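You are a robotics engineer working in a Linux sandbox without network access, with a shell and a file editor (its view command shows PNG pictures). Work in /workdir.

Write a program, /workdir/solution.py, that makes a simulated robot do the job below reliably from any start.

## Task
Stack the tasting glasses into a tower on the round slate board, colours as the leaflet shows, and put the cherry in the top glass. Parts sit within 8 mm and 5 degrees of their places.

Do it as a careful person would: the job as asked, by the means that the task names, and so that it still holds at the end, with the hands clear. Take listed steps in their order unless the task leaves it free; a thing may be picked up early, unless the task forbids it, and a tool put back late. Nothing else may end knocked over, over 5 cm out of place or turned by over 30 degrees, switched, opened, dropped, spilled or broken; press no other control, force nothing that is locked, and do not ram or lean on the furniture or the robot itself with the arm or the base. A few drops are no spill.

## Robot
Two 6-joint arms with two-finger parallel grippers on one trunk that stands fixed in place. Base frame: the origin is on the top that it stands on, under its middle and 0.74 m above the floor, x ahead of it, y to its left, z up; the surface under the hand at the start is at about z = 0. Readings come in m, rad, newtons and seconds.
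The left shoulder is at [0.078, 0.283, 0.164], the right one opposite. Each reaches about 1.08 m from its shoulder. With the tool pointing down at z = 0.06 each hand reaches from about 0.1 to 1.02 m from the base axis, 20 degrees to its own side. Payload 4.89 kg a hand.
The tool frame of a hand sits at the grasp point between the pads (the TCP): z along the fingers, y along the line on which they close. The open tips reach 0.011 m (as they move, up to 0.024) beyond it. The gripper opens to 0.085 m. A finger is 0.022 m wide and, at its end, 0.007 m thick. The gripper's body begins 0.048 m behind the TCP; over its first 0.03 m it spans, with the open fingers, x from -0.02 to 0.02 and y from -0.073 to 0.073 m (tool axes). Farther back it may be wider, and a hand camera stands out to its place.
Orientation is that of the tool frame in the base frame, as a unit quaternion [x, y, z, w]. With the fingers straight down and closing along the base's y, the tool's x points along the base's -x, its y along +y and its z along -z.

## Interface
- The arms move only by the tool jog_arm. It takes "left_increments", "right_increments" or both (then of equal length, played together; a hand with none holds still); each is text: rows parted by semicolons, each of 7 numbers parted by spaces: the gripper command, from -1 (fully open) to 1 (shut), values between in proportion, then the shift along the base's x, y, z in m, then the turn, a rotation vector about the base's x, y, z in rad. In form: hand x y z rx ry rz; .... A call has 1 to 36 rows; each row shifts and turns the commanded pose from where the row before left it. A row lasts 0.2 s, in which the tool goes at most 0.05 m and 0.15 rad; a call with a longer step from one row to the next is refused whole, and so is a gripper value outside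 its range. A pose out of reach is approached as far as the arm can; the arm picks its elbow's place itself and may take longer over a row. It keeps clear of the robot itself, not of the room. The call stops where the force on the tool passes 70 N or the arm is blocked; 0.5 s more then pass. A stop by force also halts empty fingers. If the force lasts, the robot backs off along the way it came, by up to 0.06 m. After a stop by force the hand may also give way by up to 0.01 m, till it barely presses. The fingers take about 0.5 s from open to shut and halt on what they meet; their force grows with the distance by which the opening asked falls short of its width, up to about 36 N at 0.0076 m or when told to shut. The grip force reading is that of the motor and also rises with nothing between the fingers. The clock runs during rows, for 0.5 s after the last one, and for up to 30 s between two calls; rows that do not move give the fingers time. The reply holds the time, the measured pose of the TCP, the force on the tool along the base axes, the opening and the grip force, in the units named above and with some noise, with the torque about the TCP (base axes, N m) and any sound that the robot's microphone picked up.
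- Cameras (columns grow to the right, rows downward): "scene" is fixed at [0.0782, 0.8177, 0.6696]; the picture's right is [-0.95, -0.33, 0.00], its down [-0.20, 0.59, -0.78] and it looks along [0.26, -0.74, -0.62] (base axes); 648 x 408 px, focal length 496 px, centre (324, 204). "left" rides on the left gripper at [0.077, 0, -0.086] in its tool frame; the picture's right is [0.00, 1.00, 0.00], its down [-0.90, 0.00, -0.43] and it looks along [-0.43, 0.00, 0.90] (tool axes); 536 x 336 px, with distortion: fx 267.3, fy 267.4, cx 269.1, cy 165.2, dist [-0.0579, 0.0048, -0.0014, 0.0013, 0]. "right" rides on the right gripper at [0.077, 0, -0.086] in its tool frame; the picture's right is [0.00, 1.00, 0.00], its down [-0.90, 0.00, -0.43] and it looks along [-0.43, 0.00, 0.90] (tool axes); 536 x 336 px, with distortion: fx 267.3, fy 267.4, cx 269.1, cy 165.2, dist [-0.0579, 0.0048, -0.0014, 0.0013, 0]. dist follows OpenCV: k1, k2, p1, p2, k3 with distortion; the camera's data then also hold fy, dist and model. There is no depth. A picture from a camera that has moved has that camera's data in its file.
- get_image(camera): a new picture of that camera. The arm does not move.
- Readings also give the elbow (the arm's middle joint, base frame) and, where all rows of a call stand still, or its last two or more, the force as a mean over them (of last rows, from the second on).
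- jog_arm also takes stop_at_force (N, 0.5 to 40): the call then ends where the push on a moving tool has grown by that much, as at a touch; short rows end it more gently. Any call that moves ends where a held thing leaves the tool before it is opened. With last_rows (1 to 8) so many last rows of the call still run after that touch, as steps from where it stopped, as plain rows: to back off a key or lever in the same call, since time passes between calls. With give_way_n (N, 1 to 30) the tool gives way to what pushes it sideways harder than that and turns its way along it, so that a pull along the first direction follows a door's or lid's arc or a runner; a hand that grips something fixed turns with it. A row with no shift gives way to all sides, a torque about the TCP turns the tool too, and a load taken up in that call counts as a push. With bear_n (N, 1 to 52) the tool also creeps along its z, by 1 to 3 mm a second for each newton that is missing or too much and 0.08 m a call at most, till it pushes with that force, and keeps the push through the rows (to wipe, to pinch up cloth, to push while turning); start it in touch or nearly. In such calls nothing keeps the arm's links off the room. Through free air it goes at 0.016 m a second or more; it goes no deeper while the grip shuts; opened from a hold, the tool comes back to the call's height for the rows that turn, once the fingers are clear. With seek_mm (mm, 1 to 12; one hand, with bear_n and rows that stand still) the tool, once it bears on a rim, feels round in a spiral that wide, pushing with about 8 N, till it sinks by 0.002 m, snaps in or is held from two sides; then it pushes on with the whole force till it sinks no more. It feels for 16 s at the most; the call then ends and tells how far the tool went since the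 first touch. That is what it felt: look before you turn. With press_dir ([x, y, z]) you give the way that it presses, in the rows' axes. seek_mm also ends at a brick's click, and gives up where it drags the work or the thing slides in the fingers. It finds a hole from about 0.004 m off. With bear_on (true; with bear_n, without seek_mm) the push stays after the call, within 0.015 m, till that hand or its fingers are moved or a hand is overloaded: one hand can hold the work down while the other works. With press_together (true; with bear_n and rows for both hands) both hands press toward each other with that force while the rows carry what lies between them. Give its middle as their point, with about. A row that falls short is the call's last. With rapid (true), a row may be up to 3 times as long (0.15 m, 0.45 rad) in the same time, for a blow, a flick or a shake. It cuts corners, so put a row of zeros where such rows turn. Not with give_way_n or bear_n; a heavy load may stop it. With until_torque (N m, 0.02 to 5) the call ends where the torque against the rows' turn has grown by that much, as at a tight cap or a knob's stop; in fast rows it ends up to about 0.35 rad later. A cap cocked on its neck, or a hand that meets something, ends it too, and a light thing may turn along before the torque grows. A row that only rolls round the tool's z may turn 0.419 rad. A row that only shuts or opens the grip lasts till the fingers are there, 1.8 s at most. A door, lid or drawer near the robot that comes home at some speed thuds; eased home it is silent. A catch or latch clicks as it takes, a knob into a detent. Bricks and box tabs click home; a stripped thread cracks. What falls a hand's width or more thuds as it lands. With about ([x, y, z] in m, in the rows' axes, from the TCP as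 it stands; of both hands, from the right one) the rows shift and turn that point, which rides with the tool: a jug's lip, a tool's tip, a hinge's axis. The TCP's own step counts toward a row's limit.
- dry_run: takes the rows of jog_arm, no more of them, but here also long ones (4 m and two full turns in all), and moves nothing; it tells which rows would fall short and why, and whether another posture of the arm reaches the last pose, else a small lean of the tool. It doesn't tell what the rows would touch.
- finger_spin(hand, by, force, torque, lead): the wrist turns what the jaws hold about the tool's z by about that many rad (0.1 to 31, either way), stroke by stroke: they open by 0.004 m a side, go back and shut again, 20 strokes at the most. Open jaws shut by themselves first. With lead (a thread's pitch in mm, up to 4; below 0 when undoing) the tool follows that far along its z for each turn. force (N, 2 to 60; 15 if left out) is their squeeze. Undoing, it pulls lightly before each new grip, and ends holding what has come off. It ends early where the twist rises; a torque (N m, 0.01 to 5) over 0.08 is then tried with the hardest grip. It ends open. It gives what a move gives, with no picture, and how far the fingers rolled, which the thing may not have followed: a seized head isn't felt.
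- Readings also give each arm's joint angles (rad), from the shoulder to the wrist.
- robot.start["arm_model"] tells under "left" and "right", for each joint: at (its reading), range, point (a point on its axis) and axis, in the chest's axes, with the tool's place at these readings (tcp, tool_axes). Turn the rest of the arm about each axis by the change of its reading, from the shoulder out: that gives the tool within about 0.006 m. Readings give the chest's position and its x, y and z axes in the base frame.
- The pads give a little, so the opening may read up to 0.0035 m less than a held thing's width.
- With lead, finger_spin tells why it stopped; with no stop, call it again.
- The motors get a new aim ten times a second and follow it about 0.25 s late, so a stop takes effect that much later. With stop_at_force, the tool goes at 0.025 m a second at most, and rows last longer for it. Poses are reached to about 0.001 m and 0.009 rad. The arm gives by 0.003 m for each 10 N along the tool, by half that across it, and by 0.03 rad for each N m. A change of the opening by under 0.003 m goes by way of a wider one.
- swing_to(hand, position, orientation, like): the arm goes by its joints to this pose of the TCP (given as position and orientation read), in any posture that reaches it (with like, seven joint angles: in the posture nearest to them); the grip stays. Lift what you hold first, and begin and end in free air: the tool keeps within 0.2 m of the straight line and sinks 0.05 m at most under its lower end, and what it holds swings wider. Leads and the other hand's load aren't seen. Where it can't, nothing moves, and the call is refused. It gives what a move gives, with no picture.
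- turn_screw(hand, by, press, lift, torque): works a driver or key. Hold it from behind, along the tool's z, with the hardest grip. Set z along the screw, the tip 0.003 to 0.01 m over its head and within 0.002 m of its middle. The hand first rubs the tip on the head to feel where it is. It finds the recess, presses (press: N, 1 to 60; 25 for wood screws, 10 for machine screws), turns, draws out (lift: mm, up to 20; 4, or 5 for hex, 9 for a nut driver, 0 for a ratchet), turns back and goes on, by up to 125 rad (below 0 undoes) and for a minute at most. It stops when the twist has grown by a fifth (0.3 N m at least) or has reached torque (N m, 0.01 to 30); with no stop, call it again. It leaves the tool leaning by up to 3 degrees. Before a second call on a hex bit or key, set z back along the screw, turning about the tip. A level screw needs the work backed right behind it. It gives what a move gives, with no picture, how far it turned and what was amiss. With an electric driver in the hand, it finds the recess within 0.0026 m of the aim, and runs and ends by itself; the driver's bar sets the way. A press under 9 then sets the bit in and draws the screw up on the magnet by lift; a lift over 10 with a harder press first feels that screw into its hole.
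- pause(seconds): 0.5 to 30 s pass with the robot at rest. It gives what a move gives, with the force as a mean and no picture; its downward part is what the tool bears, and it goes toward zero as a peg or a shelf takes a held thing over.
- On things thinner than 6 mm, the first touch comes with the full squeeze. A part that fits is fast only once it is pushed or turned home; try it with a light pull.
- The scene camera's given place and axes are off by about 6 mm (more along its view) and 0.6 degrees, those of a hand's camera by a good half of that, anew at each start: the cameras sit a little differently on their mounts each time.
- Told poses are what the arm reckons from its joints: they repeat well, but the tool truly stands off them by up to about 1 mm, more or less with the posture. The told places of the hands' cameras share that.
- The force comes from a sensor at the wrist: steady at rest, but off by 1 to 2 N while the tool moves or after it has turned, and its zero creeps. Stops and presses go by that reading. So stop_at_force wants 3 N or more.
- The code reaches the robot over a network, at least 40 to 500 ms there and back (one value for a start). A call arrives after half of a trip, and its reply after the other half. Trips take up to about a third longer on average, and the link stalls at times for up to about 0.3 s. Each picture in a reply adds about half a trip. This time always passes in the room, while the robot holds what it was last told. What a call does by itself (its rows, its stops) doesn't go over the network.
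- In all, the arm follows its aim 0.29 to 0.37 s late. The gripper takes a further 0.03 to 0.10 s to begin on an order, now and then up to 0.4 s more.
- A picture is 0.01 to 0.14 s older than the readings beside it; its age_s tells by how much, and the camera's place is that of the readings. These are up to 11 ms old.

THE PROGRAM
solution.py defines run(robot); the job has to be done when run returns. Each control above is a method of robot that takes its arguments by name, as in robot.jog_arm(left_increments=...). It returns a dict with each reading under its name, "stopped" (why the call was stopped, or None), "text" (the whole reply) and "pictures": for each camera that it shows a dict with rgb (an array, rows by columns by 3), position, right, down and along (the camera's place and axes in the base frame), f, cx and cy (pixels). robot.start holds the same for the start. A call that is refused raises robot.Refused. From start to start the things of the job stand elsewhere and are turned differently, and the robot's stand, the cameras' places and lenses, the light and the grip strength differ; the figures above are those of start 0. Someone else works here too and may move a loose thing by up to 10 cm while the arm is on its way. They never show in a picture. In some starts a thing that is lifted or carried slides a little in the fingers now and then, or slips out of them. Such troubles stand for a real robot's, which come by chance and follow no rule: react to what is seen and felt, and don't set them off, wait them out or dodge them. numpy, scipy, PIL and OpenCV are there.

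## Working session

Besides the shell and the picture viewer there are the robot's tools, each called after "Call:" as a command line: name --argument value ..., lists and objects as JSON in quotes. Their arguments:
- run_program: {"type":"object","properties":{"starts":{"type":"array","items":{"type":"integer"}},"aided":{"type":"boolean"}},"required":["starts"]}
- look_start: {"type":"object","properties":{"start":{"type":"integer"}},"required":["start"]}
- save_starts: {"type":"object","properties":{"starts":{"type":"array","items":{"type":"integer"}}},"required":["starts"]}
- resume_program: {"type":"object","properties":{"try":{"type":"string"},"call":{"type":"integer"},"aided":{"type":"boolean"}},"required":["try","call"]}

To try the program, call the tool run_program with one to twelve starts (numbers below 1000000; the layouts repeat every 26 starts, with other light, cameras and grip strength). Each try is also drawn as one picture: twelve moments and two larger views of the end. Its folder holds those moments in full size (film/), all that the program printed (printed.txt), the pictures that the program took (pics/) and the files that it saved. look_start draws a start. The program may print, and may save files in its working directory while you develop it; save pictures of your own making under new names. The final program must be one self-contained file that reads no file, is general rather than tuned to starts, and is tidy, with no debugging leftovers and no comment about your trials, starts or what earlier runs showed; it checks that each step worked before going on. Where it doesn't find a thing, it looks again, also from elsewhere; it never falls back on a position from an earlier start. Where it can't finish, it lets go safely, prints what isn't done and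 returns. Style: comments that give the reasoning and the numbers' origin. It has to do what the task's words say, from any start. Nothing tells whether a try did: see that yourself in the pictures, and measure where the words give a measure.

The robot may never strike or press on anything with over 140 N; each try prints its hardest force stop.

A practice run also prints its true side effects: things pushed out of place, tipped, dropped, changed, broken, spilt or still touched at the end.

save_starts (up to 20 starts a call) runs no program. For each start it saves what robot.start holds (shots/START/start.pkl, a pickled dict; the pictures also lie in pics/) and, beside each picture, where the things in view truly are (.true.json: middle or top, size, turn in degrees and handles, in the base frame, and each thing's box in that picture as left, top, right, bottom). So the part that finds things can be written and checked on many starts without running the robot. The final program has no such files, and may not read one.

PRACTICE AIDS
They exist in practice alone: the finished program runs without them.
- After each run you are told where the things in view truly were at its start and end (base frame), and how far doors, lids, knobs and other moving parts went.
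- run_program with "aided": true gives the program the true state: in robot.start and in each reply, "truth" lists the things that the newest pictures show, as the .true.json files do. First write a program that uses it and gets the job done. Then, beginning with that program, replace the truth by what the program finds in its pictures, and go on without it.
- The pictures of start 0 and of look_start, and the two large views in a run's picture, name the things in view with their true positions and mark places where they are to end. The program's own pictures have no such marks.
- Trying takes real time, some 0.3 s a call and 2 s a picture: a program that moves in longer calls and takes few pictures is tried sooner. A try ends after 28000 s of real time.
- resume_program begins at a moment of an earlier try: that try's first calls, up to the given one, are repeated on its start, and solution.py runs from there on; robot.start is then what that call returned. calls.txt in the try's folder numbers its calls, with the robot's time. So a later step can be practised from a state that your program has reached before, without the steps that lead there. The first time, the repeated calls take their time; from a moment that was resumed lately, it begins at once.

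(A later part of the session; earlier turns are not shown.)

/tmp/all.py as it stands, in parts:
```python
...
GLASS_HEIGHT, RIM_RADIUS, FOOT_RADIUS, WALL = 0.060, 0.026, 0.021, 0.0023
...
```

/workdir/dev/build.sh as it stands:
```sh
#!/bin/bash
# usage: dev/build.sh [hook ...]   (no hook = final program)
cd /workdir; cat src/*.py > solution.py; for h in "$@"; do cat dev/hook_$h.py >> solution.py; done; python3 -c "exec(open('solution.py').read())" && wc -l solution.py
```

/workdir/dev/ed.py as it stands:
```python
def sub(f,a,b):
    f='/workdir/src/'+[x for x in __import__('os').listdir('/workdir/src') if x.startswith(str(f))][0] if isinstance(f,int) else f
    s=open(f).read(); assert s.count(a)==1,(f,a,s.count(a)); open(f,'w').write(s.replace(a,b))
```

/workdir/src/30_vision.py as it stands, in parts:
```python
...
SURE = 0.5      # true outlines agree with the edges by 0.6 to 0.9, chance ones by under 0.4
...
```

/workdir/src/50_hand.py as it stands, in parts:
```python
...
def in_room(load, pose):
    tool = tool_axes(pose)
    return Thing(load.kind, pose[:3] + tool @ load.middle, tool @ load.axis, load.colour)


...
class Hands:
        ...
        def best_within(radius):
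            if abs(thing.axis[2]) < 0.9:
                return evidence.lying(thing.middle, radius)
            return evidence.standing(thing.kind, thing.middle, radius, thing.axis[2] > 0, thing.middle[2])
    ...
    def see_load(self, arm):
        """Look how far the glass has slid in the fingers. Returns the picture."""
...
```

```bash
cd /workdir && cat src/40_plan.py src/45_look.py
```

```text
# ---------------------------------------------------------------------------
# Finding ways
# ---------------------------------------------------------------------------

YAWS = np.arange(24) * np.pi / 12
TRAVEL_HEIGHT = 0.13    # of the TCP: a held glass then clears the standing ones by 2 cm
PARK_HEIGHT = 0.38      # well above the leaflet, the tallest thing on the table


def above(pose, lift=0.04):
    return at_height(pose, max(TRAVEL_HEIGHT, pose[2] + lift))


def backed(poses, by=0.02):
    """Drawn back along the fingers. A tilted hand goes up and down there, farther from what made it tilt."""
    return shifted(poses, -by * tool_axes(poses)[..., 2])


class Mover(Body):
    """Moves the arms between the known things without touching any."""

    def __init__(self, robot, table):
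        super().__init__(robot)
        self.table = table

    def surroundings(self, arm, ignore=None):
        """What is in this arm's way however the other one stands."""
        return [self.fixtures, self.other(arm).column] + [s for s in self.table.solids() if s is not ignore]

    def obstacles(self, arm, ignore=None):
        return self.surroundings(arm, ignore) + [self.other(arm).body()]

    def hazard(self, waypoints):
        """How bad a fall along this way would be: worse from higher up, and near other things."""
        points = trace(waypoints * [1, 1, 1, 0, 0], 0.02)[:, :3]
        weight = 12 * (points[:, 2] - TRAVEL_HEIGHT)
        for thing in self.table.things:
            weight += 2 * np.clip(1 - apart(points, thing.middle) / 0.1, 0, 1)
        return 0.02 * weight.sum()

    def free_ways(self, arm, start, goal, load):
        """The waypoints of each free way, the best first: up, across (perhaps round one corner), down."""
        start, goal = arm.unwound([start, goal])
        opening = arm.width if load is None else 2 * SHAPES[load.kind][1]
        corners = [(start[:2] + goal[:2]) / 2, start[:2], goal[:2]]
        corners += [end[:2] + reach * level(yaw)[:2] for end, reach in ((goal, 0.13), (start, 0.08)) for yaw in YAWS[::3]]
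        corners += [arm.base[:2] + reach * level(arm.side * angle)[:2]
                    for reach in (0.27, 0.42) for angle in (-1.2, -0.8, -0.4, 0.0, 0.4)]
        ways = [] if load else [(0.0, np.array([start, goal]))]
        lowest = min(start[2], goal[2])
        for height in [lowest] + [h for h in (0.16, 0.21, 0.27, 0.34, 0.42) if h > lowest + 0.01]:
            second = max(goal[2], height)
            # It rises at once or, from under something, only at the corner.
            for corner, first in itertools.product(corners, {max(start[2], height), max(start[2], TRAVEL_HEIGHT)}):
                before, after = apart(start, corner), apart(corner, goal)
                # The hand turns evenly along the way, or else on only one of the two legs.
                for extra, share in ((0, before / max(before + after, 1e-9)), (0.15, 0), (0.15, 1)):
                    via = np.r_[corner, 0, start[3:] + share * (goal[3:] - start[3:])]
                    way = np.array([start, at_height(start, first), at_height(via, first),
                                    at_height(via, second), at_height(goal, second), goal])
                    if not extra:
                        cost = np.linalg.norm(np.diff(way[:, :3], axis=0), axis=1).sum()
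                        cost += self.hazard(way) if load else 0.1 * (second > first)
                    ways.append((cost + extra, way))
        obstacles = self.obstacles(arm)
        here, there = arm.room([start, goal], obstacles, opening, load)
        if there < -0.002:
            return
        refusals = 0
        for spare, (_, way) in itertools.product((0.005, 0.0), sorted(ways, key=lambda w: w[0])):
            poses = trace(way, 0.015)
            # Away from its ends a way keeps 5 mm more if it can; out of a tight spot it may not get tighter.
            need = np.minimum(np.minimum(here - 0.001 + 0.1 * apart(poses, start),
                                         there - 0.001 + 0.1 * apart(poses, goal)), spare + 0.001 * refusals)
            if all((arm.room(poses[part], obstacles, opening, load) >= need[part]).all()
                   for part in (slice(None, None, 6), slice(None))):
                yield straightened(way)[1:]
                refusals += 1

    def route(self, arm, goal):
        """The best free way from here to the goal that the controller accepts too, or None."""
        ways = itertools.islice(self.free_ways(arm, arm.pose, goal, arm.load), 6)
        return next((way for way in ways if self.accepts(arm, way)), None)

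    def go(self, arm, goal):
        """Go to a pose. False, with nothing moved, if there is no free way."""
        way = self.route(arm, goal)
        if way is not None:
            self.go_along(arm, way, CAREFUL if arm.load else BRISK)
        return way is not None

    def go_along(self, arm, waypoints, step, **options):
        stopped = self.follow(arm, waypoints, step, **options)
        self.feel_load(arm)
        if stopped:
            raise Trouble(f"the {arm.name} arm was stopped: {stopped}")
        if np.linalg.norm(arm.pose[:3] - waypoints[-1][:3]) > 0.005:
            raise Trouble(f"the {arm.name} arm fell short of its goal")

    def come_up(self, arm):
        """Raise the hand out of the things: straight or, where the robot's body is in the way, back
        along the fingers first. From a tight spot it then takes a step toward more room."""
        height = max([TRAVEL_HEIGHT] + [thing.middle[2] + 0.08 for thing in self.table.things
                                        if apart(thing.middle, arm.pose) < 0.05])
        for pose in (backed(arm.pose, by) for by in (0.0, 0.02, 0.05)):
            way = [pose, at_height(pose, max(pose[2], height))]
            if arm.pose[2] < height - 0.002 and self.accepts(arm, way):
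                self.go_along(arm, way, LIFTING)
        steps = arm.pose + 0.02 * unit(grid([0, -1, 1], [0, -1, 1], [0, 1], [0], [0]))
        rooms = np.minimum(arm.room(steps, self.obstacles(arm), arm.width, arm.load), 0.008)
        for index in np.argsort(-rooms, kind="stable"):
            if rooms[index] > rooms[0] + 0.001 and self.accepts(arm, [steps[index]]):
                return self.go_along(arm, [steps[index]], SLOW)

    @staticmethod
    def feel_load(arm):
        """Fingers that have lost their load close to the opening that was asked."""
        if arm.load is not None and arm.width < arm.asked + 0.002:
            kind, arm.load = arm.load.kind, None
            raise Trouble(f"the {kind} is not in the {arm.name} hand")

    def rests(self, arm):
        """Poses in which an arm is out of the way, turned more or less to its own side."""
        poses = []
        for reach, height in ((0.42, PARK_HEIGHT), (0.3, PARK_HEIGHT), (0.36, PARK_HEIGHT + 0.15)):
            for angle in (0.6, 0.25, 1.0, 1.4, 1.8, -0.1):
                heading = arm.side * angle
                point = arm.base + reach * level(heading) + arm.offset * level(heading - arm.side * np.pi / 2)
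                poses.append(at_height(pose_at(point, heading), height))
        return poses

    def rests_for(self, arm, poses):
        """The rests of the other arm that leave this one room at all these poses, the best first."""
        other = self.other(arm)
        rests = sorted(self.rests(other), key=lambda rest: apart(rest, other.pose) > 0.01)
        rests = [rest for rest in rests if other.room(rest, self.surroundings(other), FULLY_OPEN)[0] > 0.012]
        rests.append(other.pose)
        rooms = [min(arm.room(poses, [other.body(rest)], FULLY_OPEN, alone=False).min(), 0.018) for rest in rests]
        return [rests[i] for i in np.argsort(np.negative(rooms), kind="stable") if rooms[i] > 0]

    def make_way(self, arm, poses):
        """Send the other arm out of the way of these poses; if this one blocks that, it steps aside first."""
        other = self.other(arm)
        for rest in self.rests_for(arm, poses):
            if np.linalg.norm(other.pose[:3] - rest[:3]) < 0.01 or self.go(other, rest):
                return True
            asides = self.rests_for(other, [rest, other.pose])[:2]
            if any(self.go(arm, aside) for aside in asides) and self.go(other, rest):
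                return True
        return False


def straightened(way):
    """The way without waypoints that repeat or lie on a straight leg."""
    kept = [way[0]]
    for point, following in zip(way[1:-1], way[2:]):
        detour = (np.linalg.norm(point - kept[-1]) + np.linalg.norm(following - point)
                  - np.linalg.norm(following - kept[-1]))
        if detour > 1e-5:
            kept.append(point)
    return np.array(kept + [way[-1]])


# ---------------------------------------------------------------------------
# Choosing where to look from
# ---------------------------------------------------------------------------

def viewpoints(aims, distance, yaws, tilts):
    """Poses that put an aim a little above the picture's middle, clear of the fingers."""
    poses = np.array([pose_at(*choice) for choice in itertools.product(aims, yaws, tilts)])
    slant = poses[:, 4:] + CAMERA_PITCH - 0.12
    sight = level(poses[:, 3]) * np.sin(slant) - UP * np.cos(slant)
    return shifted(poses, -distance * sight - tool_axes(poses) @ CAMERA_IN_TOOL)


class Eyes:
    """Takes pictures with the hand cameras."""

    def __init__(self, mover):
        self.mover, self.table = mover, mover.table

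    def snap(self, arm):
        picture = self.mover.robot.get_image(camera=arm.name)["pictures"][arm.name]
        return View(picture, arm, sum((each.body() + each.column for each in self.mover.arms), MAST))

    def sees(self, arm, poses, points):
        """The camera's place for each pose, and which of the points it would show."""
        other, axes = self.mover.other(arm), tool_axes(poses + [0, 0, 0, 0, CAMERA_PITCH])
        cameras = poses[:, :3] + tool_axes(poses) @ CAMERA_IN_TOOL
        fixed = MAST + arm.column + other.column + other.body(self.mover.rests(other)[0])
        _, upper, fore, _ = arm.posture(poses)
        own, shown = upper + fore, []
        for camera, turn, centres in zip(cameras, axes, own.centres):
            rays = unit(points - camera)
            up, right, depth = (rays @ turn).T
            # Within the picture, and above or between the fingers.
            framed = (np.abs(right) < 0.9 * depth) & (np.abs(up) < 0.52 * depth)
            framed &= (up > -0.08 * depth) | (np.abs(right) < 0.25 * depth)
            offsets = np.vstack([centres, fixed.centres]) - camera
            tangent = np.sqrt(np.abs((offsets ** 2).sum(1) - (np.r_[own.radii, fixed.radii] + 0.01) ** 2))
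            nearer = tangent < np.linalg.norm(points - camera, axis=1)[:, None]
            shown.append(framed & ~((rays @ offsets.T > tangent) & nearer).any(1))
        return cameras, np.array(shown)

    def stations(self, poses, points, arms):
        """The (arm, pose, camera's place, points shown) that are free to go to."""
        stations = []
        for arm in arms or self.mover.arms:
            free = poses[arm.room(poses, self.mover.surroundings(arm), FULLY_OPEN) > 0.01]
            free = free[free[:, 2] > TRAVEL_HEIGHT - 0.015]
            if len(free):
                stations += [(arm, *rest) for rest in zip(arm.unwound(free), *self.sees(arm, free, points))]
        return stations

    def visit(self, arm, pose):
        """A picture from that pose, or None if the arm can't get there."""
        arm.asked = FULLY_OPEN
        try:
            return self.snap(arm) if self.mover.make_way(arm, [pose]) and self.mover.go(arm, pose) else None
        except Trouble:
            return None

    def look_at(self, points, distance, yaws, tilts, arms=None):
        """One picture that shows most of the points, in a list; empty if there is no such place."""
        points = np.atleast_2d(points)

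        def cost(station):
            arm, pose, _, shown = station
            return apart(pose, arm.pose) + 0.02 * abs(pose[3] - arm.unwound(arm.pose)[3]) - 5 * shown.mean()
        stations = self.stations(viewpoints([points.mean(0)], distance, yaws, tilts), points, arms)
        for arm, pose, _, shown in sorted(stations, key=cost)[:4]:
            view = self.visit(arm, pose) if shown.mean() > 0.6 else None
            if view is not None:
                return [view]
        return []

    def circle(self, points, distances, tilts, variant=0, arms=None):
        """Pictures of the points from all round, one for each distance."""
        sectors = np.roll(YAWS, 10 + 3 * variant).reshape(len(distances), -1)
        return [view for distance, sector in zip(distances, sectors)
                for view in self.look_at(points, distance, sector[:-3], tilts, arms)]

    def survey(self, variant=0, near=None, reach=0.0):
        """Pictures that show each spot of the table twice, or those near one place.
        Each variant looks from other places."""
        spots = grid(np.arange(*TABLE_X, 0.04), np.arange(-0.72, 0.73, 0.04), [0.03])
        spots = spots[self.table.holds(spots, 0.03)]
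        if self.table.leaflet is not None:
            spots = spots[self.table.leaflet.distance(spots) > 0.01]
        if near is None:
            # From this far the hand stays above the leaflet, wherever that stands.
            aims, distance, most = grid([0.1, 0.27, 0.45], spread(0.54, 0.18), [0]), 0.47, 14
            worth = np.where(np.abs(spots[:, 0] - 0.3) < 0.31, 1.0, 0.3)
        else:
            aims, distance, most = near * [1, 1, 0] + grid([-0.06, 0.06], [-0.06, 0.06], [0]), 0.36, 4
            spots = spots[apart(spots, near) < reach]
            worth = 3 - 2.5 * apart(spots, near) / reach
        poses = viewpoints(aims, distance + 0.03 * (variant % 2), YAWS[variant % 3::3], [-0.3])
        stations = [s for s in self.stations(poses, spots, None) if near is not None or s[0].side * s[1][1] > -0.2]
        chosen, count = [], np.zeros(len(spots))
        while stations and len(chosen) < most:
            wanted = worth * np.select([count == 0, count == 1], [1.0, 0.4])
            gains = [wanted @ shown - 2 * apart(pose, arm.base) - 0.5 * abs(pose[3]) for arm, pose, _, shown in stations]
            best = stations[np.argmax(gains)]
            if wanted @ best[3] < 2.5 and len(chosen) >= 2:
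                break
            chosen.append(best)
            count += best[3]
            stations = [s for s in stations if apart(s[2], best[2]) > 0.09]
        first = min(self.mover.arms, key=lambda arm: arm.pose[2])
        chosen.sort(key=lambda s: (s[0] is not first, s[1][3]))
        views = [self.visit(arm, pose) for arm, pose, _, _ in chosen]
        return [view for view in views if view is not None]
```

```bash
cd /workdir && cat src/50_hand.py
```

```text
# ---------------------------------------------------------------------------
# Taking a thing and putting it down
# ---------------------------------------------------------------------------

# Finger openings: on the way down, gripping (8 mm short of a glass gives the full
# squeeze, 5 mm short of the cherry a milder one), and letting go.
OPENINGS = {"glass": (0.08, 0.04, 0.064), "cherry": (0.045, 0.016, 0.036)}


def in_hand(thing, pose):
    tool = tool_axes(pose)
    return Thing(thing.kind, (thing.middle - pose[:3]) @ tool, thing.axis @ tool, thing.colour)


def in_room(load, pose):
    tool = tool_axes(pose)
    return Thing(load.kind, pose[:3] + tool @ load.middle, tool @ load.axis, load.colour)


def lowest_tcp(tilt, opening):
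    """The height of the TCP over a surface that the finger tips clear by 2.5 mm."""
    return 0.0025 + tip_reach(opening) * np.cos(tilt) + 0.011 * np.abs(np.sin(tilt))


def grasp_pose(thing, yaw, tilt):
    fingers = tool_axes(pose_at(thing.middle, yaw, tilt))[:, 2]
    if thing.kind == "cherry":
        back = (lowest_tcp(tilt, 2 * CHERRY_RADIUS) - CHERRY_HEIGHT / 2) / np.cos(tilt)
        return pose_at(thing.middle - back * fingers, yaw, tilt)
    if thing.axis[2] > 0.9:
        # The rim goes near the top of upright pads, where it has the most room to slide.
        # Tilted pads gain nothing by reaching that far past the glass.
        depth = np.interp(abs(tilt), [0.25, 0.75], [0.013, -0.004])
        return pose_at(thing.middle + UP * GLASS_HEIGHT / 2 + depth * fingers, yaw, tilt)
    # A glass that is to be turned over is held near its middle, so that it doesn't swing.
    return pose_at(thing.middle + 0.006 * thing.axis * [1, 1, 0] - 0.004 * fingers, yaw, tilt)


class Hands:
    """Moves one thing at a time. A target is a Thing as it is to end up; a lying one may point any way."""

    def __init__(self, mover, eyes):
        self.mover, self.eyes, self.table = mover, eyes, mover.table
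        self.failed = []    # (arm, grasp) that came to nothing; others are preferred afterwards

    def shaft_room(self, arm, poses, opening, ignore):
        """The least room on the way straight down to each pose."""
        obstacles, tops = self.mover.surroundings(arm, ignore), np.array([above(pose) for pose in poses])
        return np.min([arm.room(poses + share * (tops - poses), obstacles, opening) for share in (0, 0.3, 1)], axis=0)

    def put_poses(self, arm, load, target, ignore=None):
        """The free poses in which the load is at the target, and their costs."""
        if load.kind == "cherry":
            # The fingers can't open inside a glass, so the target is where the cherry would lie
            # on a lid: they stop just over the rim, and it drops in from there.
            poses = np.array([grasp_pose(target, yaw, tilt) for yaw in YAWS for tilt in (0, -0.25, 0.25)])
        else:
            held = np.arctan2(-load.axis[2], -load.axis[0])     # the axis's elevation at tilt 0
            wanted = [np.pi / 2] if target.axis[2] > 0.9 else [TAPER, np.pi - TAPER]
            poses = np.array([pose_at(target.middle, yaw, wrap(rise - held)) for yaw in YAWS for rise in wanted])
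            poses = shifted(poses, -tool_axes(poses) @ load.middle)
        poses = poses[np.abs(poses[:, 4]) < 1.25]
        if not len(poses):
            return poses, np.zeros(0)
        room = self.shaft_room(arm, poses, OPENINGS[load.kind][2], ignore)
        if target.axis[2] < 0.9:
            # To be stood up next, a lying glass has to be open to a hand that comes from its mouth's side.
            next_grasps = [grasp_pose(Thing("glass", target.middle, axis), bearing(axis), -0.6)
                           for axis in tool_axes(poses) @ load.axis]
            room = np.minimum(room, self.shaft_room(arm, np.array(next_grasps), FULLY_OPEN, ignore) - 0.005)
        cost = 0.4 * np.abs(poses[:, 4]) - 50 * np.minimum(room, 0.012)
        return arm.unwound(poses)[room > 0], cost[room > 0]

    def plans(self, thing, target):
        """All (cost, arm, grasp, put), best first: upright, roomy, near and with little turning."""
        lying = thing.kind == "glass" and abs(thing.axis[2]) < 0.9
        yaws = bearing(thing.axis) + np.array([0, np.pi]) if lying else YAWS
        plans = []
        for arm, tilt in itertools.product(self.mover.arms, spread(1.05, 0.15) if thing.axis[2] < 0.9
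                                           else spread(1.0, 0.25)):
            grasps, wide = arm.unwound([grasp_pose(thing, yaw, tilt) for yaw in yaws]), OPENINGS[thing.kind][0]
            rooms = np.minimum(arm.room(grasps, self.mover.surroundings(arm, thing), wide),
                               self.shaft_room(arm, backed(grasps), wide, thing))
            puts = None
            for grasp, room in zip(grasps[rooms > 0], rooms[rooms > 0]):
                if puts is None or lying:
                    puts, costs = self.put_poses(arm, in_hand(thing, grasp), target, thing)
                if len(puts):
                    totals = costs + 0.04 * np.abs(puts[:, 3] - grasp[3])
                    cost = (totals.min() + 0.4 * abs(tilt) - 50 * min(room, 0.012) + apart(grasp, arm.base)
                            + 0.03 * abs(grasp[3] - arm.unwound(arm.pose)[3]))
                    cost += sum(0.5 for who, pose in self.failed
                                if who is arm and apart(pose, grasp) < 0.03 and abs(pose[3] - grasp[3]) < 0.7)
                    plans.append((cost, arm, grasp, puts[totals.argmin()]))
        return sorted(plans, key=lambda plan: plan[0])

    def reach(self, thing, targets):
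        """Bring a hand over the thing, so that it can go on to one of the targets.
        Returns the arm, the grasp, the pose for putting down and the target, or None."""
        for target in targets:
            refused = []
            for _, arm, grasp, put in self.plans(thing, target):
                if len(refused) > 12:
                    break
                if any(who is arm and np.abs(pose[3:] - grasp[3:]) @ [1, 3] < 0.6 for who, pose in refused):
                    continue
                refused.append((arm, grasp))
                if self.approach(arm, thing, grasp, put):
                    return arm, grasp, put, target
        return None

    def approach(self, arm, thing, grasp, put):
        """Go over the thing, provided that all the way from there to the put is free as well."""
        mover, over = self.mover, above(backed(grasp))
        ends = [grasp, over, put, above(put)]
        across = trace(arm.unwound([at_height(over, 0.21), at_height(put, 0.21)]), 0.1)
        if not (mover.make_way(arm, [*ends, *across]) or mover.make_way(arm, ends)):
            return False
        arm.asked = OPENINGS[thing.kind][0]
        way = mover.route(arm, over)
        if way is None or not mover.accepts(arm, [*way, backed(grasp), grasp]):
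            return False
        self.table.things.remove(thing)
        onward = itertools.islice(mover.free_ways(arm, over, above(put), in_hand(thing, grasp)), 3)
        free = any(mover.accepts(arm, [*way, *carry, put]) for carry in onward)
        self.table.things.append(thing)
        if free:
            mover.go_along(arm, way, BRISK)
        return free

    def refit(self, view, thing, reach):
        """Update a thing's place from a close picture. Returns how far it was off."""
        evidence = Evidence([view], thing.middle, self.table, thing)

        def best_within(radius):
            if abs(thing.axis[2]) < 0.9:
                return evidence.lying(thing.middle, radius)
            return evidence.standing(thing.kind, thing.middle, radius, thing.axis[2] > 0, thing.middle[2])
        seen = best_within(reach)
        # In dim light a clear glass is faint; it then counts if nothing round about fits better.
        faint = thing.colour == "clear" and 0.3 < seen.score < SURE and seen.score > best_within(0.032).score - 0.02
        if not (seen.score >= SURE or faint) or seen.axis @ thing.axis < 0.9:
            raise Trouble(f"the {thing.colour} {thing.kind} is not where it was")
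        off = apart(seen.middle, thing.middle)
        thing.middle, thing.axis = seen.middle, seen.axis
        return off

    def grip(self, arm, thing, grasp):
        """From above the thing: look, go down, look again and close the fingers."""
        mover, (wide, tight, _) = self.mover, OPENINGS[thing.kind]
        self.failed.append((arm, grasp))
        view, pointing = self.eyes.snap(arm), bearing(thing.axis)
        self.refit(view, thing, 0.01)
        yaw = grasp[3] + (wrap(bearing(thing.axis) - pointing) if abs(thing.axis[2]) < 0.9 else 0)
        grasp = grasp_pose(thing, yaw, grasp[4])
        if (find_things([view], self.table, thing.middle, 0.12)
                and self.shaft_room(arm, np.array([grasp, backed(grasp)]), wide, thing).min() < 0):
            raise Trouble("something now stands in the hand's way")
        way = [at_height(backed(grasp), arm.pose[2] - 0.015), backed(grasp), grasp]
        mover.go_along(arm, straightened(way), FEELING, stop_at_force=6)
        if self.refit(self.eyes.snap(arm), thing, 0.008) > 0.002:
            grasp = grasp_pose(thing, yaw, grasp[4])
            mover.go_along(arm, [grasp], FEELING, stop_at_force=6)
        mover.set_fingers(arm, tight, 2)
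        arm.load = arm.gripped = in_hand(thing, arm.pose)
        arm.load.middle[1] = 0      # the fingers centre it
        self.table.things.remove(thing)
        mover.feel_load(arm)
        if arm.width > 2 * SHAPES[thing.kind][1] + 0.004:
            arm.load = None
            raise Trouble(f"the fingers met something wider than a {thing.kind}")
        self.failed.pop()
        return grasp

    def see_load(self, arm):
        """Look how far the glass has slid in the fingers. Returns the picture."""
        view, backdrop, glass = self.eyes.snap(arm), Table(), in_room(arm.gripped, arm.pose)
        backdrop.board = self.table.board
        seen = Evidence([view], glass.middle, backdrop, glass).held(glass)
        if seen.score > 0.35:
            glass.middle[2] = seen.middle[2]
            arm.load = in_hand(glass, arm.pose)
        else:
            # A clear glass can be hard to make out; the fingers tell whether it is still there.
            self.mover.go_along(arm, [arm.pose], SLOW)
        return view

    def find_footing(self, arm, put, target):
        """Lower a glass until it stands. A picture tells little of how far it has slid toward
        the finger tips, so the whole range is felt through."""
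        mover, earlier = self.mover, np.inf
        for _ in range(4):
            put = pose_at(target.middle - tool_axes(put) @ arm.load.middle, *put[3:])
            unslid = (target.middle - tool_axes(put) @ arm.gripped.middle)[2]
            top = max(put[2], unslid + LONGEST_SLIDE) + 0.006
            mover.go_along(arm, [at_height(put, max(arm.pose[2], top)), at_height(put, top)], SLOW)
            # At 5 mm/s the arm's lag adds under 2 mm, some 5 N, to the touch.
            stopped = mover.follow(arm, [at_height(put, min(put[2], unslid) - 0.008)], CREEP, stop_at_force=3)
            mover.feel_load(arm)
            if not stopped:
                # In a slick grip a glass that stands slides up between the pads unfelt; a picture tells.
                if target.middle[2] < GLASS_HEIGHT or self.see_load(arm)[1].middle[2] > target.middle[2] - 0.004:
                    return
                break
            if "blocked" not in stopped:
                # A touch counts where one was expected, or where one was felt before.
                if np.abs(arm.pose[2] - [put[2], unslid, earlier]).min() < 0.004:
                    return
                earlier = arm.pose[2]
            mover.go_along(arm, [at_height(arm.pose, top)], SLOW)
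            self.see_load(arm)
        mover.go_along(arm, [at_height(arm.pose, above(put)[2])], SLOW)
        raise Trouble("the glass finds no footing where it should")

    def set_down(self, arm, put, target):
        """From above the target: lower the load and let go."""
        if arm.load.kind == "cherry":
            self.mover.go_along(arm, [put], FEELING, stop_at_force=4)
        else:
            self.find_footing(arm, put, target)
        return self.let_go(arm, target)

    def ease(self, arm, target):
        """Move a glass that has just been gripped by a few millimetres, barely lifted, and let go."""
        put = shifted(arm.pose, (target.middle - in_room(arm.load, arm.pose).middle) * [1, 1, 0])
        self.mover.go_along(arm, shifted([arm.pose, put], 0.002 * UP), CREEP)
        self.mover.follow(arm, [shifted(put, -0.002 * UP)], CREEP, stop_at_force=3)
        return self.let_go(arm, target)

    def let_go(self, arm, target):
        """Open the fingers and draw them back. Returns the load as it now rests."""
        mover = self.mover
        placed = Thing(arm.load.kind, target.middle, target.axis, arm.load.colour)
        if abs(target.axis[2]) < 0.9:
            placed.axis = tool_axes(arm.pose) @ arm.load.axis
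        arm.load = None
        mover.set_fingers(arm, OPENINGS[placed.kind][2], 2)
        self.table.things.append(placed)
        mover.go_along(arm, [above(arm.pose, 0.075)], LIFTING)
        return placed

    def free_spots(self, thing, near, axis=UP):
        """A few targets on the bare table, roomy and near a place."""
        height = SHAPES[thing.kind][2] / 2 if axis[2] > 0.9 else LYING_HEIGHT
        spots = grid(np.arange(0.12, 0.6, 0.02), np.arange(-0.6, 0.61, 0.02), [height])
        solids = [s for s in self.table.solids() if s is not thing] + [MAST]
        room = np.min([solid.distance(spots) for solid in solids]
                      + [apart(spots, arm.base) - 0.22 for arm in self.mover.arms], axis=0)
        cost = np.where((room > 0.045) & self.table.holds(spots, 0.12),
                        apart(spots, near) - 4 * np.minimum(room, 0.08), np.inf)
        targets = []
        while len(targets) < 4 and cost.min() < np.inf:
            targets.append(Thing(thing.kind, spots[cost.argmin()], axis))
            cost[apart(spots, targets[-1].middle) < 0.1] = np.inf
        return targets

    def put_aside(self, arm):
        """Set whatever the hand holds down on a free spot."""
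        for target in self.free_spots(arm.load, arm.pose):
            puts, costs = self.put_poses(arm, arm.load, target)
            if len(puts):
                put = puts[np.argmin(costs + 0.04 * np.abs(puts[:, 3] - arm.unwound(arm.pose)[3]))]
                if self.mover.go(arm, above(put)):
                    return self.set_down(arm, put, target)
        raise Trouble("no place to set the load down")

    def abandon(self, arm):
        """The last resort: lower the load where it is until it rests on something, and let go."""
        floor = lowest_tcp(arm.pose[4], arm.width)
        self.mover.follow(arm, [at_height(arm.pose, floor)], 2 * CREEP, stop_at_force=3)
        self.let_go(arm, in_room(arm.load, arm.pose))
```

```bash
cd /workdir && cat src/60_job.py; cat dev/hook_log.py
```

```text
# ---------------------------------------------------------------------------
# The job
# ---------------------------------------------------------------------------

TOP = 9
STEPS = ((0, 1, 2), (3, 4, 5), (6, 7, 8), (TOP,))   # the places that the leaflet's steps 2 to 5 fill
WELL_PLACED, ACCEPTABLE = 0.005, 0.007              # 8 mm are allowed, and the cameras err by 1 to 2
MOST_TROUBLES = 30


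class GiveUp(Exception):
    """The job can't be finished."""


class Job:
    def __init__(self, robot):
        self.robot, self.table = robot, Table()
        self.mover = Mover(robot, self.table)
        self.eyes = Eyes(self.mover)
        self.hands = Hands(self.mover, self.eyes)
        self.colours = []       # for each place in the tower
        self.built = {}         # place -> the glass that stands there
        self.cherry = None      # once it has been seen in the top glass
        self.variants = itertools.count()
        self.focus = None       # where the present step works, and trouble would show

    # -- Finding out how things stand --

    def get_bearings(self):
        """Find board, leaflet, table edges and loose things, and calibrate the cameras on the way."""
        table, views = self.table, []
        for _ in range(3):
            views = self.eyes.survey(next(self.variants))
            if not views:
                continue
            table.board, table.leaflet = find_board(views, table), find_leaflet(views)
            if table.board is not None and table.leaflet is not None and self.calibrate():
                break
        else:
            raise GiveUp("the slate board or the leaflet was not found")
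        for view in views:
            view.aim()
        table.leaflet = find_leaflet(views) or table.leaflet
        table.sides = find_sides(views, table)
        find_things(views, table)

    def calibrate(self):
        for variant in range(2):
            views = [view for arm in self.mover.arms[::-1]
                     for view in self.eyes.circle(self.table.board.rings(), (0.24, 0.33, 0.24, 0.29),
                                                  (0.0, -0.25), variant, [arm])]
            if all(sum(view.arm is arm for view in views) >= 2 for arm in self.mover.arms):
                board = calibrate(views, self.table.board, self.table)
                if board is not None:
                    self.table.board = board
                    return True
        return False

    def read_leaflet(self):
        leaflet = self.table.leaflet
        for distance, aside in ((0.33, 0.0), (0.3, 0.3), (0.3, -0.3), (0.42, 0.0)):
            for view in self.eyes.look_at(leaflet.point(*STEP_ICONS.T), distance, [leaflet.turn + aside], (0.35, 0.55)):
                colours = read_colours(view, leaflet)
                if colours is not None:
                    self.colours = [colour for colour, places in zip(colours, STEPS) for _ in places]
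                    return
        raise GiveUp("the leaflet could not be read")

    def loose(self, kind=None, colour=None):
        return [thing for thing in self.table.things if thing not in self.built.values()
                and kind in (None, thing.kind) and colour in (None, thing.colour)]

    def missing(self):
        """How many parts of the job are not accounted for."""
        glasses = [thing.colour for thing in self.table.things if thing.kind == "glass"]
        return (sum(max(self.colours.count(colour) - glasses.count(colour), 0) for colour in COLOURS)
                + (self.cherry is None and not self.loose("cherry")))

    def look_again(self, near=None, reach=0.0):
        """Replace what is known of the loose things, everywhere or near one place, by a fresh look."""
        views = self.eyes.survey(next(self.variants), near, reach)
        for thing in self.loose():
            shown = any(sample(view.free, view.project(thing.corners())).mean() > 0.8 for view in views)
            if near is None or (shown and apart(thing.middle, near) < reach):
                self.table.things.remove(thing)
        if views:
            find_things(views, self.table, near, reach + 0.05)

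    def standing_at(self, views, index, reach=0.012):
        """The best fit of a glass to a place in the tower, and whether there is one."""
        place = self.table.board.places()[index]
        known = [thing for thing in self.table.things if np.linalg.norm(thing.middle - place) < 0.025]
        evidence = Evidence(views, place, self.table, known[0] if known else None)
        glass = evidence.describe(evidence.standing("glass", place, reach, z=place[2]))
        return glass, glass.score > SURE

    def board_moved(self, views, tolerance):
        board = self.table.board
        seen = Evidence(views, board.middle, self.table, board).standing("board", board.middle, 0.008, z=BOARD_TOP / 2)
        return seen.seen > 0.3 and (seen.score < 0.3 or apart(seen.middle, board.middle) > tolerance)

    def tower_disturbed(self, view):
        """Whether a picture that was taken on the way speaks against the board or the glasses on it."""
        glasses = [self.standing_at([view], index, 0.004)[0] for index in self.built]
        return self.board_moved([view], 0.005) or any(glass.seen > 0.6 and glass.score < 0.35 for glass in glasses)

    def inspect_tower(self):
        """Look at the board from all round and take stock of what stands on it. True if all is as thought."""
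        table, before = self.table, set(self.built)
        views = self.eyes.circle(table.board.places(), (0.31,) * 4, (0.0, 0.2, -0.2), next(self.variants))
        if len(views) < 2:
            raise Trouble("the tower can't be seen")
        if self.board_moved(views, 0.003):
            table.board = find_board(views, Table()) or table.board
        # From the top down, since the upper glasses hide the lower ones.
        for index, place in reversed(list(enumerate(table.board.places()))):
            glass, there = self.standing_at(views, index)
            if glass.seen < 0.3:
                continue
            known = self.built.pop(index, None)
            table.things = [thing for thing in table.things if thing is not known
                            and (thing.kind != "glass" or np.linalg.norm(thing.middle - place) > 0.025)]
            if there:
                if known is not None and apart(glass.middle, known.middle) < 0.006:
                    # Others now tint it or half hide it; it showed better when it was put down.
                    glass.colour = known.colour
                    glass.middle = known.middle if glass.seen < 0.33 * len(views) else glass.middle
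                table.things.append(glass)
                if glass.colour == self.colours[index] and apart(glass.middle, place) < ACCEPTABLE:
                    self.built[index] = glass
        places = table.board.places()
        for index in sorted(self.built):    # a glass only counts while all that bear it do
            bearers = np.nonzero((apart(places, places[index]) < 0.04) & (places[:, 2] < places[index, 2] - 0.03))[0]
            if not set(bearers) <= set(self.built):
                del self.built[index]
        self.cherry = self.cherry if TOP in self.built else None
        return set(self.built) == before

    def cherry_in_top(self):
        """The cherry as it shows from straight above the top glass, or None."""
        rest = self.built[TOP].middle + UP * (GLASS_FLOOR + (CHERRY_HEIGHT - GLASS_HEIGHT) / 2)
        for yaws, tilt in ((YAWS, -0.25), (YAWS[:12], -0.15), (YAWS[12:], -0.4)):
            for view in self.eyes.look_at(rest, 0.22, yaws, [tilt]):
                cherry = Evidence([view], rest, Table()).standing("cherry", rest, 0.008, z=rest[2])
                if cherry.score > 0.57:     # the rims below an empty glass match by up to 0.5
                    return cherry
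        return None

    # -- Doing --

    def shift(self, thing, targets, check_tower=False):
        """Move a thing to the first of the targets that can be reached. Returns the arm and the
        thing as put down, or None if no hand can do it."""
        self.focus = thing.middle
        plan = self.hands.reach(thing, targets)
        if plan is None:
            return None
        arm, grasp, put, target = plan
        grasp = self.hands.grip(arm, thing, grasp)
        try:
            self.mover.go_along(arm, straightened([grasp, backed(grasp), above(backed(grasp))])[1:], LIFTING)
            if not self.mover.go(arm, above(put)):
                raise Trouble(f"no free way for the {thing.kind}")
            if thing.kind == "glass":
                self.check_target(self.hands.see_load(arm), in_room(arm.load, arm.pose), target, check_tower)
            return arm, self.hands.set_down(arm, put, target)
        finally:
            self.focus = arm.pose[:3]

    def check_target(self, view, held, target, check_tower):
        self.table.things.append(held)      # so that it isn't taken for something new
        try:
            found = find_things([view], self.table, target.middle, 0.07) if target.middle[2] < 0.06 else []
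            if any(thing.distance(target.middle) < RIM_RADIUS + 0.003 for thing in found):
                raise Trouble("something stands where the glass is to go")
            if check_tower and self.tower_disturbed(view):
                raise Trouble("the board or the tower has changed")
        finally:
            self.table.things.remove(held)

    def clear_away(self, thing):
        """Stand a thing upright on a free spot. Where the hand can't turn a glass that far in
        one go, it is first laid down where there is room."""
        axes = [UP] if thing.axis[2] > 0.9 else [UP, level(0.0)] if thing.axis[2] > -0.9 else [level(0.0)]
        targets = [target for axis in axes for target in self.hands.free_spots(thing, thing.middle, axis)]
        if self.shift(thing, targets) is None:
            raise Trouble(f"no hand can take the {thing.colour} {thing.kind}")
        self.look_again(self.focus, 0.15)

    def place_glass(self, glass, index, check_tower):
        place = self.table.board.places()[index]
        done = self.shift(glass, [Thing("glass", place)], check_tower)
        if done is None:    # no arm reaches both, so it goes by way of the table
            return self.clear_away(glass)
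        self.confirm(*done, index)

    def confirm(self, arm, placed, index):
        """Look whether the glass that the hand has just left stands at its place."""
        seen, there = self.standing_at([self.eyes.snap(arm)], index)
        if not there:
            raise Trouble(f"the {placed.colour} glass does not stand where it was put")
        placed.middle = seen.middle
        if apart(seen.middle, self.table.board.places()[index]) > WELL_PLACED:
            raise Trouble(f"the {placed.colour} glass stands off its place")
        self.built[index] = placed

    def place_cherry(self, cherry):
        top = self.built[TOP].middle
        done = self.shift(cherry, [Thing("cherry", top + UP * (GLASS_HEIGHT + CHERRY_HEIGHT) / 2)])
        if done is None:
            return self.clear_away(cherry)
        self.table.things.remove(done[1])
        self.cherry = self.cherry_in_top()
        if self.cherry is None:
            raise Trouble("the cherry does not show in the top glass")
        if apart(self.cherry.middle, self.table.board.middle) > 0.0065:
            self.centre_cherry()

    def centre_cherry(self):
        """A cherry that has rolled to the wall lies 8 to 9 mm off the glass's axis. With the glass
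        eased a third of that the other way, both are well within 8 mm of their places."""
        glass = self.built[TOP]
        target = Thing("glass", self.table.board.places()[TOP] - (self.cherry.middle - glass.middle) * [1, 1, 0] / 3)
        plan = self.hands.reach(glass, [target])
        if plan is not None:
            arm, grasp, _, _ = plan
            self.hands.grip(arm, glass, grasp)
            del self.built[TOP]
            self.cherry = None
            self.confirm(arm, self.hands.ease(arm, target), TOP)

    def find(self, kind, colour):
        """The loose things of a kind; if none is known, the whole table is searched, twice if need be."""
        for _ in range(2):
            if not self.loose(kind, colour):
                self.look_again()
        if not self.loose(kind, colour):
            raise GiveUp(f"no {colour} {kind} was found")
        return self.loose(kind, colour)

    def step(self, check_tower):
        """Do the next thing that the leaflet asks for. True once all is done and checked."""
        places = self.table.board.places()
        empty = next((free for step in STEPS if (free := [i for i in step if i not in self.built])), None)
        if empty is None:
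            if self.cherry is None and not self.loose("cherry"):
                self.cherry = self.cherry_in_top()
            if self.cherry is not None:
                self.focus = self.table.board.middle
                return self.inspect_tower()
            self.place_cherry(self.find("cherry", "red")[0])
            return False
        glasses = self.find("glass", self.colours[empty[0]])
        # Whatever has come to be within the tower's space goes first, from the top down.
        strays = [thing for thing in self.loose() if thing.kind != "dish" and thing.distance(places).min() < 0.032]
        if strays:
            glasses = [max(strays, key=lambda thing: thing.middle[2])]
        upright = [glass for glass in glasses
                   if glass.kind == "glass" and glass.axis[2] > 0.9 and glass.colour == self.colours[empty[0]]]
        if not upright:
            self.clear_away(glasses[0])
            return False
        # Each glass goes to the place on its side of the board; the arm that is out goes first.
        pairs = zip(*linear_sum_assignment(apart(np.array([g.middle for g in upright])[:, None], places[empty])))
        busy = min(self.mover.arms, key=lambda arm: apart(arm.pose, self.table.board.middle))
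        glass, index = min(((upright[g], empty[p]) for g, p in pairs), key=lambda pair: apart(pair[0].middle, busy.base))
        self.place_glass(glass, index, check_tower)
        return False

    def free_hands(self):
        """Get both hands empty and up out of the things."""
        for arm in self.mover.arms:
            if arm.load is None and arm.width > arm.asked + 0.002:
                self.mover.set_fingers(arm, min(arm.width + 0.014, FULLY_OPEN))
            self.mover.come_up(arm)
            if arm.load is not None:
                self.hands.put_aside(arm)

    def recover(self):
        """After trouble: see how things stand where it happened, and farther off if a part is gone."""
        self.free_hands()
        if apart(self.focus, self.table.board.middle) < BOARD_RADIUS + 0.1:
            self.inspect_tower()
        self.look_again(self.focus, 0.2)
        if self.missing():
            self.look_again()

    def build(self):
        for arm in self.mover.arms:
            self.mover.follow(arm, [at_height(arm.pose, max(arm.pose[2], PARK_HEIGHT))])
        self.get_bearings()
        self.read_leaflet()
        if self.missing():
            self.look_again()
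        self.focus, troubles, shaken = self.table.board.middle, 0, False
        for _ in range(2 * MOST_TROUBLES):
            try:
                if shaken:
                    self.recover()
                # Right after a thorough look, a glance on the way is not to overrule it.
                check_tower, shaken = not shaken, False
                if self.step(check_tower):
                    return
            except Trouble as trouble:
                print(f"Looking again: {trouble}")
                troubles, shaken = troubles + 1, True
                if troubles == MOST_TROUBLES:
                    break
        raise GiveUp("too much went wrong")

    def withdraw(self):
        """End with both hands empty and well away from the things."""
        mover = self.mover
        for attempt in range(4):
            try:
                for arm in mover.arms:
                    if attempt >= 2 and arm.load is not None:
                        self.hands.abandon(arm)
                self.free_hands()
                for arm in sorted(mover.arms, key=lambda arm: apart(arm.pose, arm.base), reverse=True):
                    other = mover.other(arm)
                    if not any(mover.go(arm, rest) for rest in mover.rests_for(other, [other.pose])):
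                        raise Trouble(f"no free way for the {arm.name} arm")
                return
            except Trouble as trouble:
                print(f"The hands are not yet drawn back: {trouble}")


def run(robot):
    job = Job(robot)
    try:
        job.build()
        print("The tower stands, with the cherry in the top glass.")
    except (GiveUp, Trouble) as reason:
        print(f"Not done: {reason}. {len(job.built)} of 10 glasses are in place, and the cherry is "
              f"{'' if job.cherry else 'not seen '}in the top glass.")
    finally:
        job.withdraw()


# ---- dev logging ----
import pickle as _pk, time as _tm, contextlib as _cl, traceback as _tb
np.set_printoptions(suppress=True, linewidth=200, precision=4)
def _d(t): return f"{t.kind}/{t.colour} {t.middle.round(4)} ax{t.axis.round(2)} s{getattr(t,'score',0):.2f} n{getattr(t,'seen',0):.1f}"
def _wrap(cls,name,after):
    f=getattr(cls,name) if isinstance(cls,type) else cls[name]
    def g(*a,**k):
        r=f(*a,**k); after(r,*a,**k); return r
    setattr(cls,name,g) if isinstance(cls,type) else cls.__setitem__(name,g)
class _R:
    def __init__(s,r): s.r=r; s.start=r.start; s.Refused=r.Refused; s.n=0; s.t=0
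    def __getattr__(s,k):
        def f(**kw):
            s.n+=1; r=getattr(s.r,k)(**kw); s.t=r.get('time',s.t); s.last=r
            ex=[l[:160] for l in r['text'].split('\n') if 'sound' in l or 'out of reach' in l or 'short' in l or 'heard' in l]
            if r["stopped"] and "as was asked" in r["stopped"] and not hasattr(_J,"said"): _J.said=1; print("touchtext",r["stopped"])
            if (r['stopped'] and 'as was asked' not in r['stopped']) or ex: print('  STOP',s.n,k,s.t,(r['stopped'] or '')[:80],ex)
            if k=='get_image':
                r['arms']={a.name:(a.pose,a.width,a.load is not None) for a in _J.mover.arms}
                _pk.dump(r,open(f'p{s.n:03d}.pkl','wb'))
            return r
        return f
_wrap(globals(),'find_things',lambda r,*a,**k:[print('  found',_J.robot.n,_d(t)) for t in r])
_wrap(Eyes,'survey',lambda r,s,*a,**k:print('survey',len(r),a,'call',_J.robot.n,'t',_J.robot.t))
def _cal(r,s):
    T=s.table; print('bearings',T.board.middle,np.degrees(T.board.turn).round(1),T.leaflet.foot,round(T.leaflet.score,2),np.round(T.sides,3),[(a.mount*1000).round(1) for a in s.mover.arms])
    _pk.dump(({a.name:a.mount for a in s.mover.arms},(*T.board.middle[:2],T.board.turn),(*T.leaflet.foot[:2],T.leaflet.turn)),open('cal.pk','wb'))
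_wrap(Job,'get_bearings',_cal)
_wrap(globals(),'calibrate',lambda r,v,*a:print('calibrate',len(v),r is not None))
_wrap(globals(),'least_squares',lambda r,*a,**k:print(' resid',np.percentile(abs(r.fun),90).round(5)))
_wrap(globals(),'read_colours',lambda r,*a:print('colours',r))
_wrap(Hands,'reach',lambda r,s,t,ts:print('reach',_J.robot.n,_J.robot.t,_d(t),r and (r[0].name,r[1][3:].round(2),r[2].round(3))))
_wrap(Hands,'refit',lambda r,s,v,t,*a:print('  refit',_J.robot.n,round(r*1000,1)))
_wrap(Hands,'see_load',lambda r,s,a:print('  load',_J.robot.n,_d(a.load),round(_H[0].score,2),a.width))
_wrap(Body,'set_fingers',lambda r,s,a,o,*k:print('  fingers',o,a.width,a.pose,a.force))
_wrap(Job,'standing_at',lambda r,s,v,i,reach=0:reach or print('  stand',_J.robot.n,i,_d(r[0]),'off',round(1000*apart(r[0].middle,s.table.board.places()[i]),1)))
_wrap(Evidence,'standing',lambda r,s,kind,p,reach,upright=True,z=None:kind!='glass' and z is not None and print('  fit',_J.robot.n,_d(r),round(1000*apart(r.middle,p),1)))
_H=[0]
_wrap(Evidence,'held',lambda r,*a:_H.__setitem__(0,r))
_init=Job.__init__
def _i(s,r):
    global _J; _J=s; _init(s,r)
Job.__init__=_i
_run=run
def run(robot):
    with open('log.txt','w',buffering=1) as f,_cl.redirect_stdout(f):
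        try: _run(_R(robot))
        except Exception: print(_tb.format_exc()); raise
        print('cpu',_tm.process_time())
```

```bash
cd /workdir && cat > /tmp/e5.py <<'EOF'
import sys; sys.path.insert(0,'/workdir/dev')
from ed import sub
sub(50,'''                if target.middle[2] < GLASS_HEIGHT or self.see_load(arm)[1].middle[2] > target.middle[2] - 0.004:
                    return
                break
''','''                if target.middle[2] < GLASS_HEIGHT:
                    return
                self.see_load(arm)
                if in_room(arm.load, arm.pose).middle[2] > target.middle[2] - 0.004:
                    return
                break
''')
sub(50,'''        # In dim light a clear glass is faint; it then counts if nothing round about fits better.
        faint = thing.colour == "clear" and 0.3 < seen.score < SURE and seen.score > best_within(0.032).score - 0.02
''','''        # In dim light or before a dark ground a glass is faint; it then counts if nothing nearby fits better.
        faint = thing.kind == "glass" and 0.3 < seen.score < SURE and seen.score > best_within(0.032).score - 0.02
''')
EOF
python3 /tmp/e5.py && dev/build.sh log
```

```text
1926 solution.py
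```

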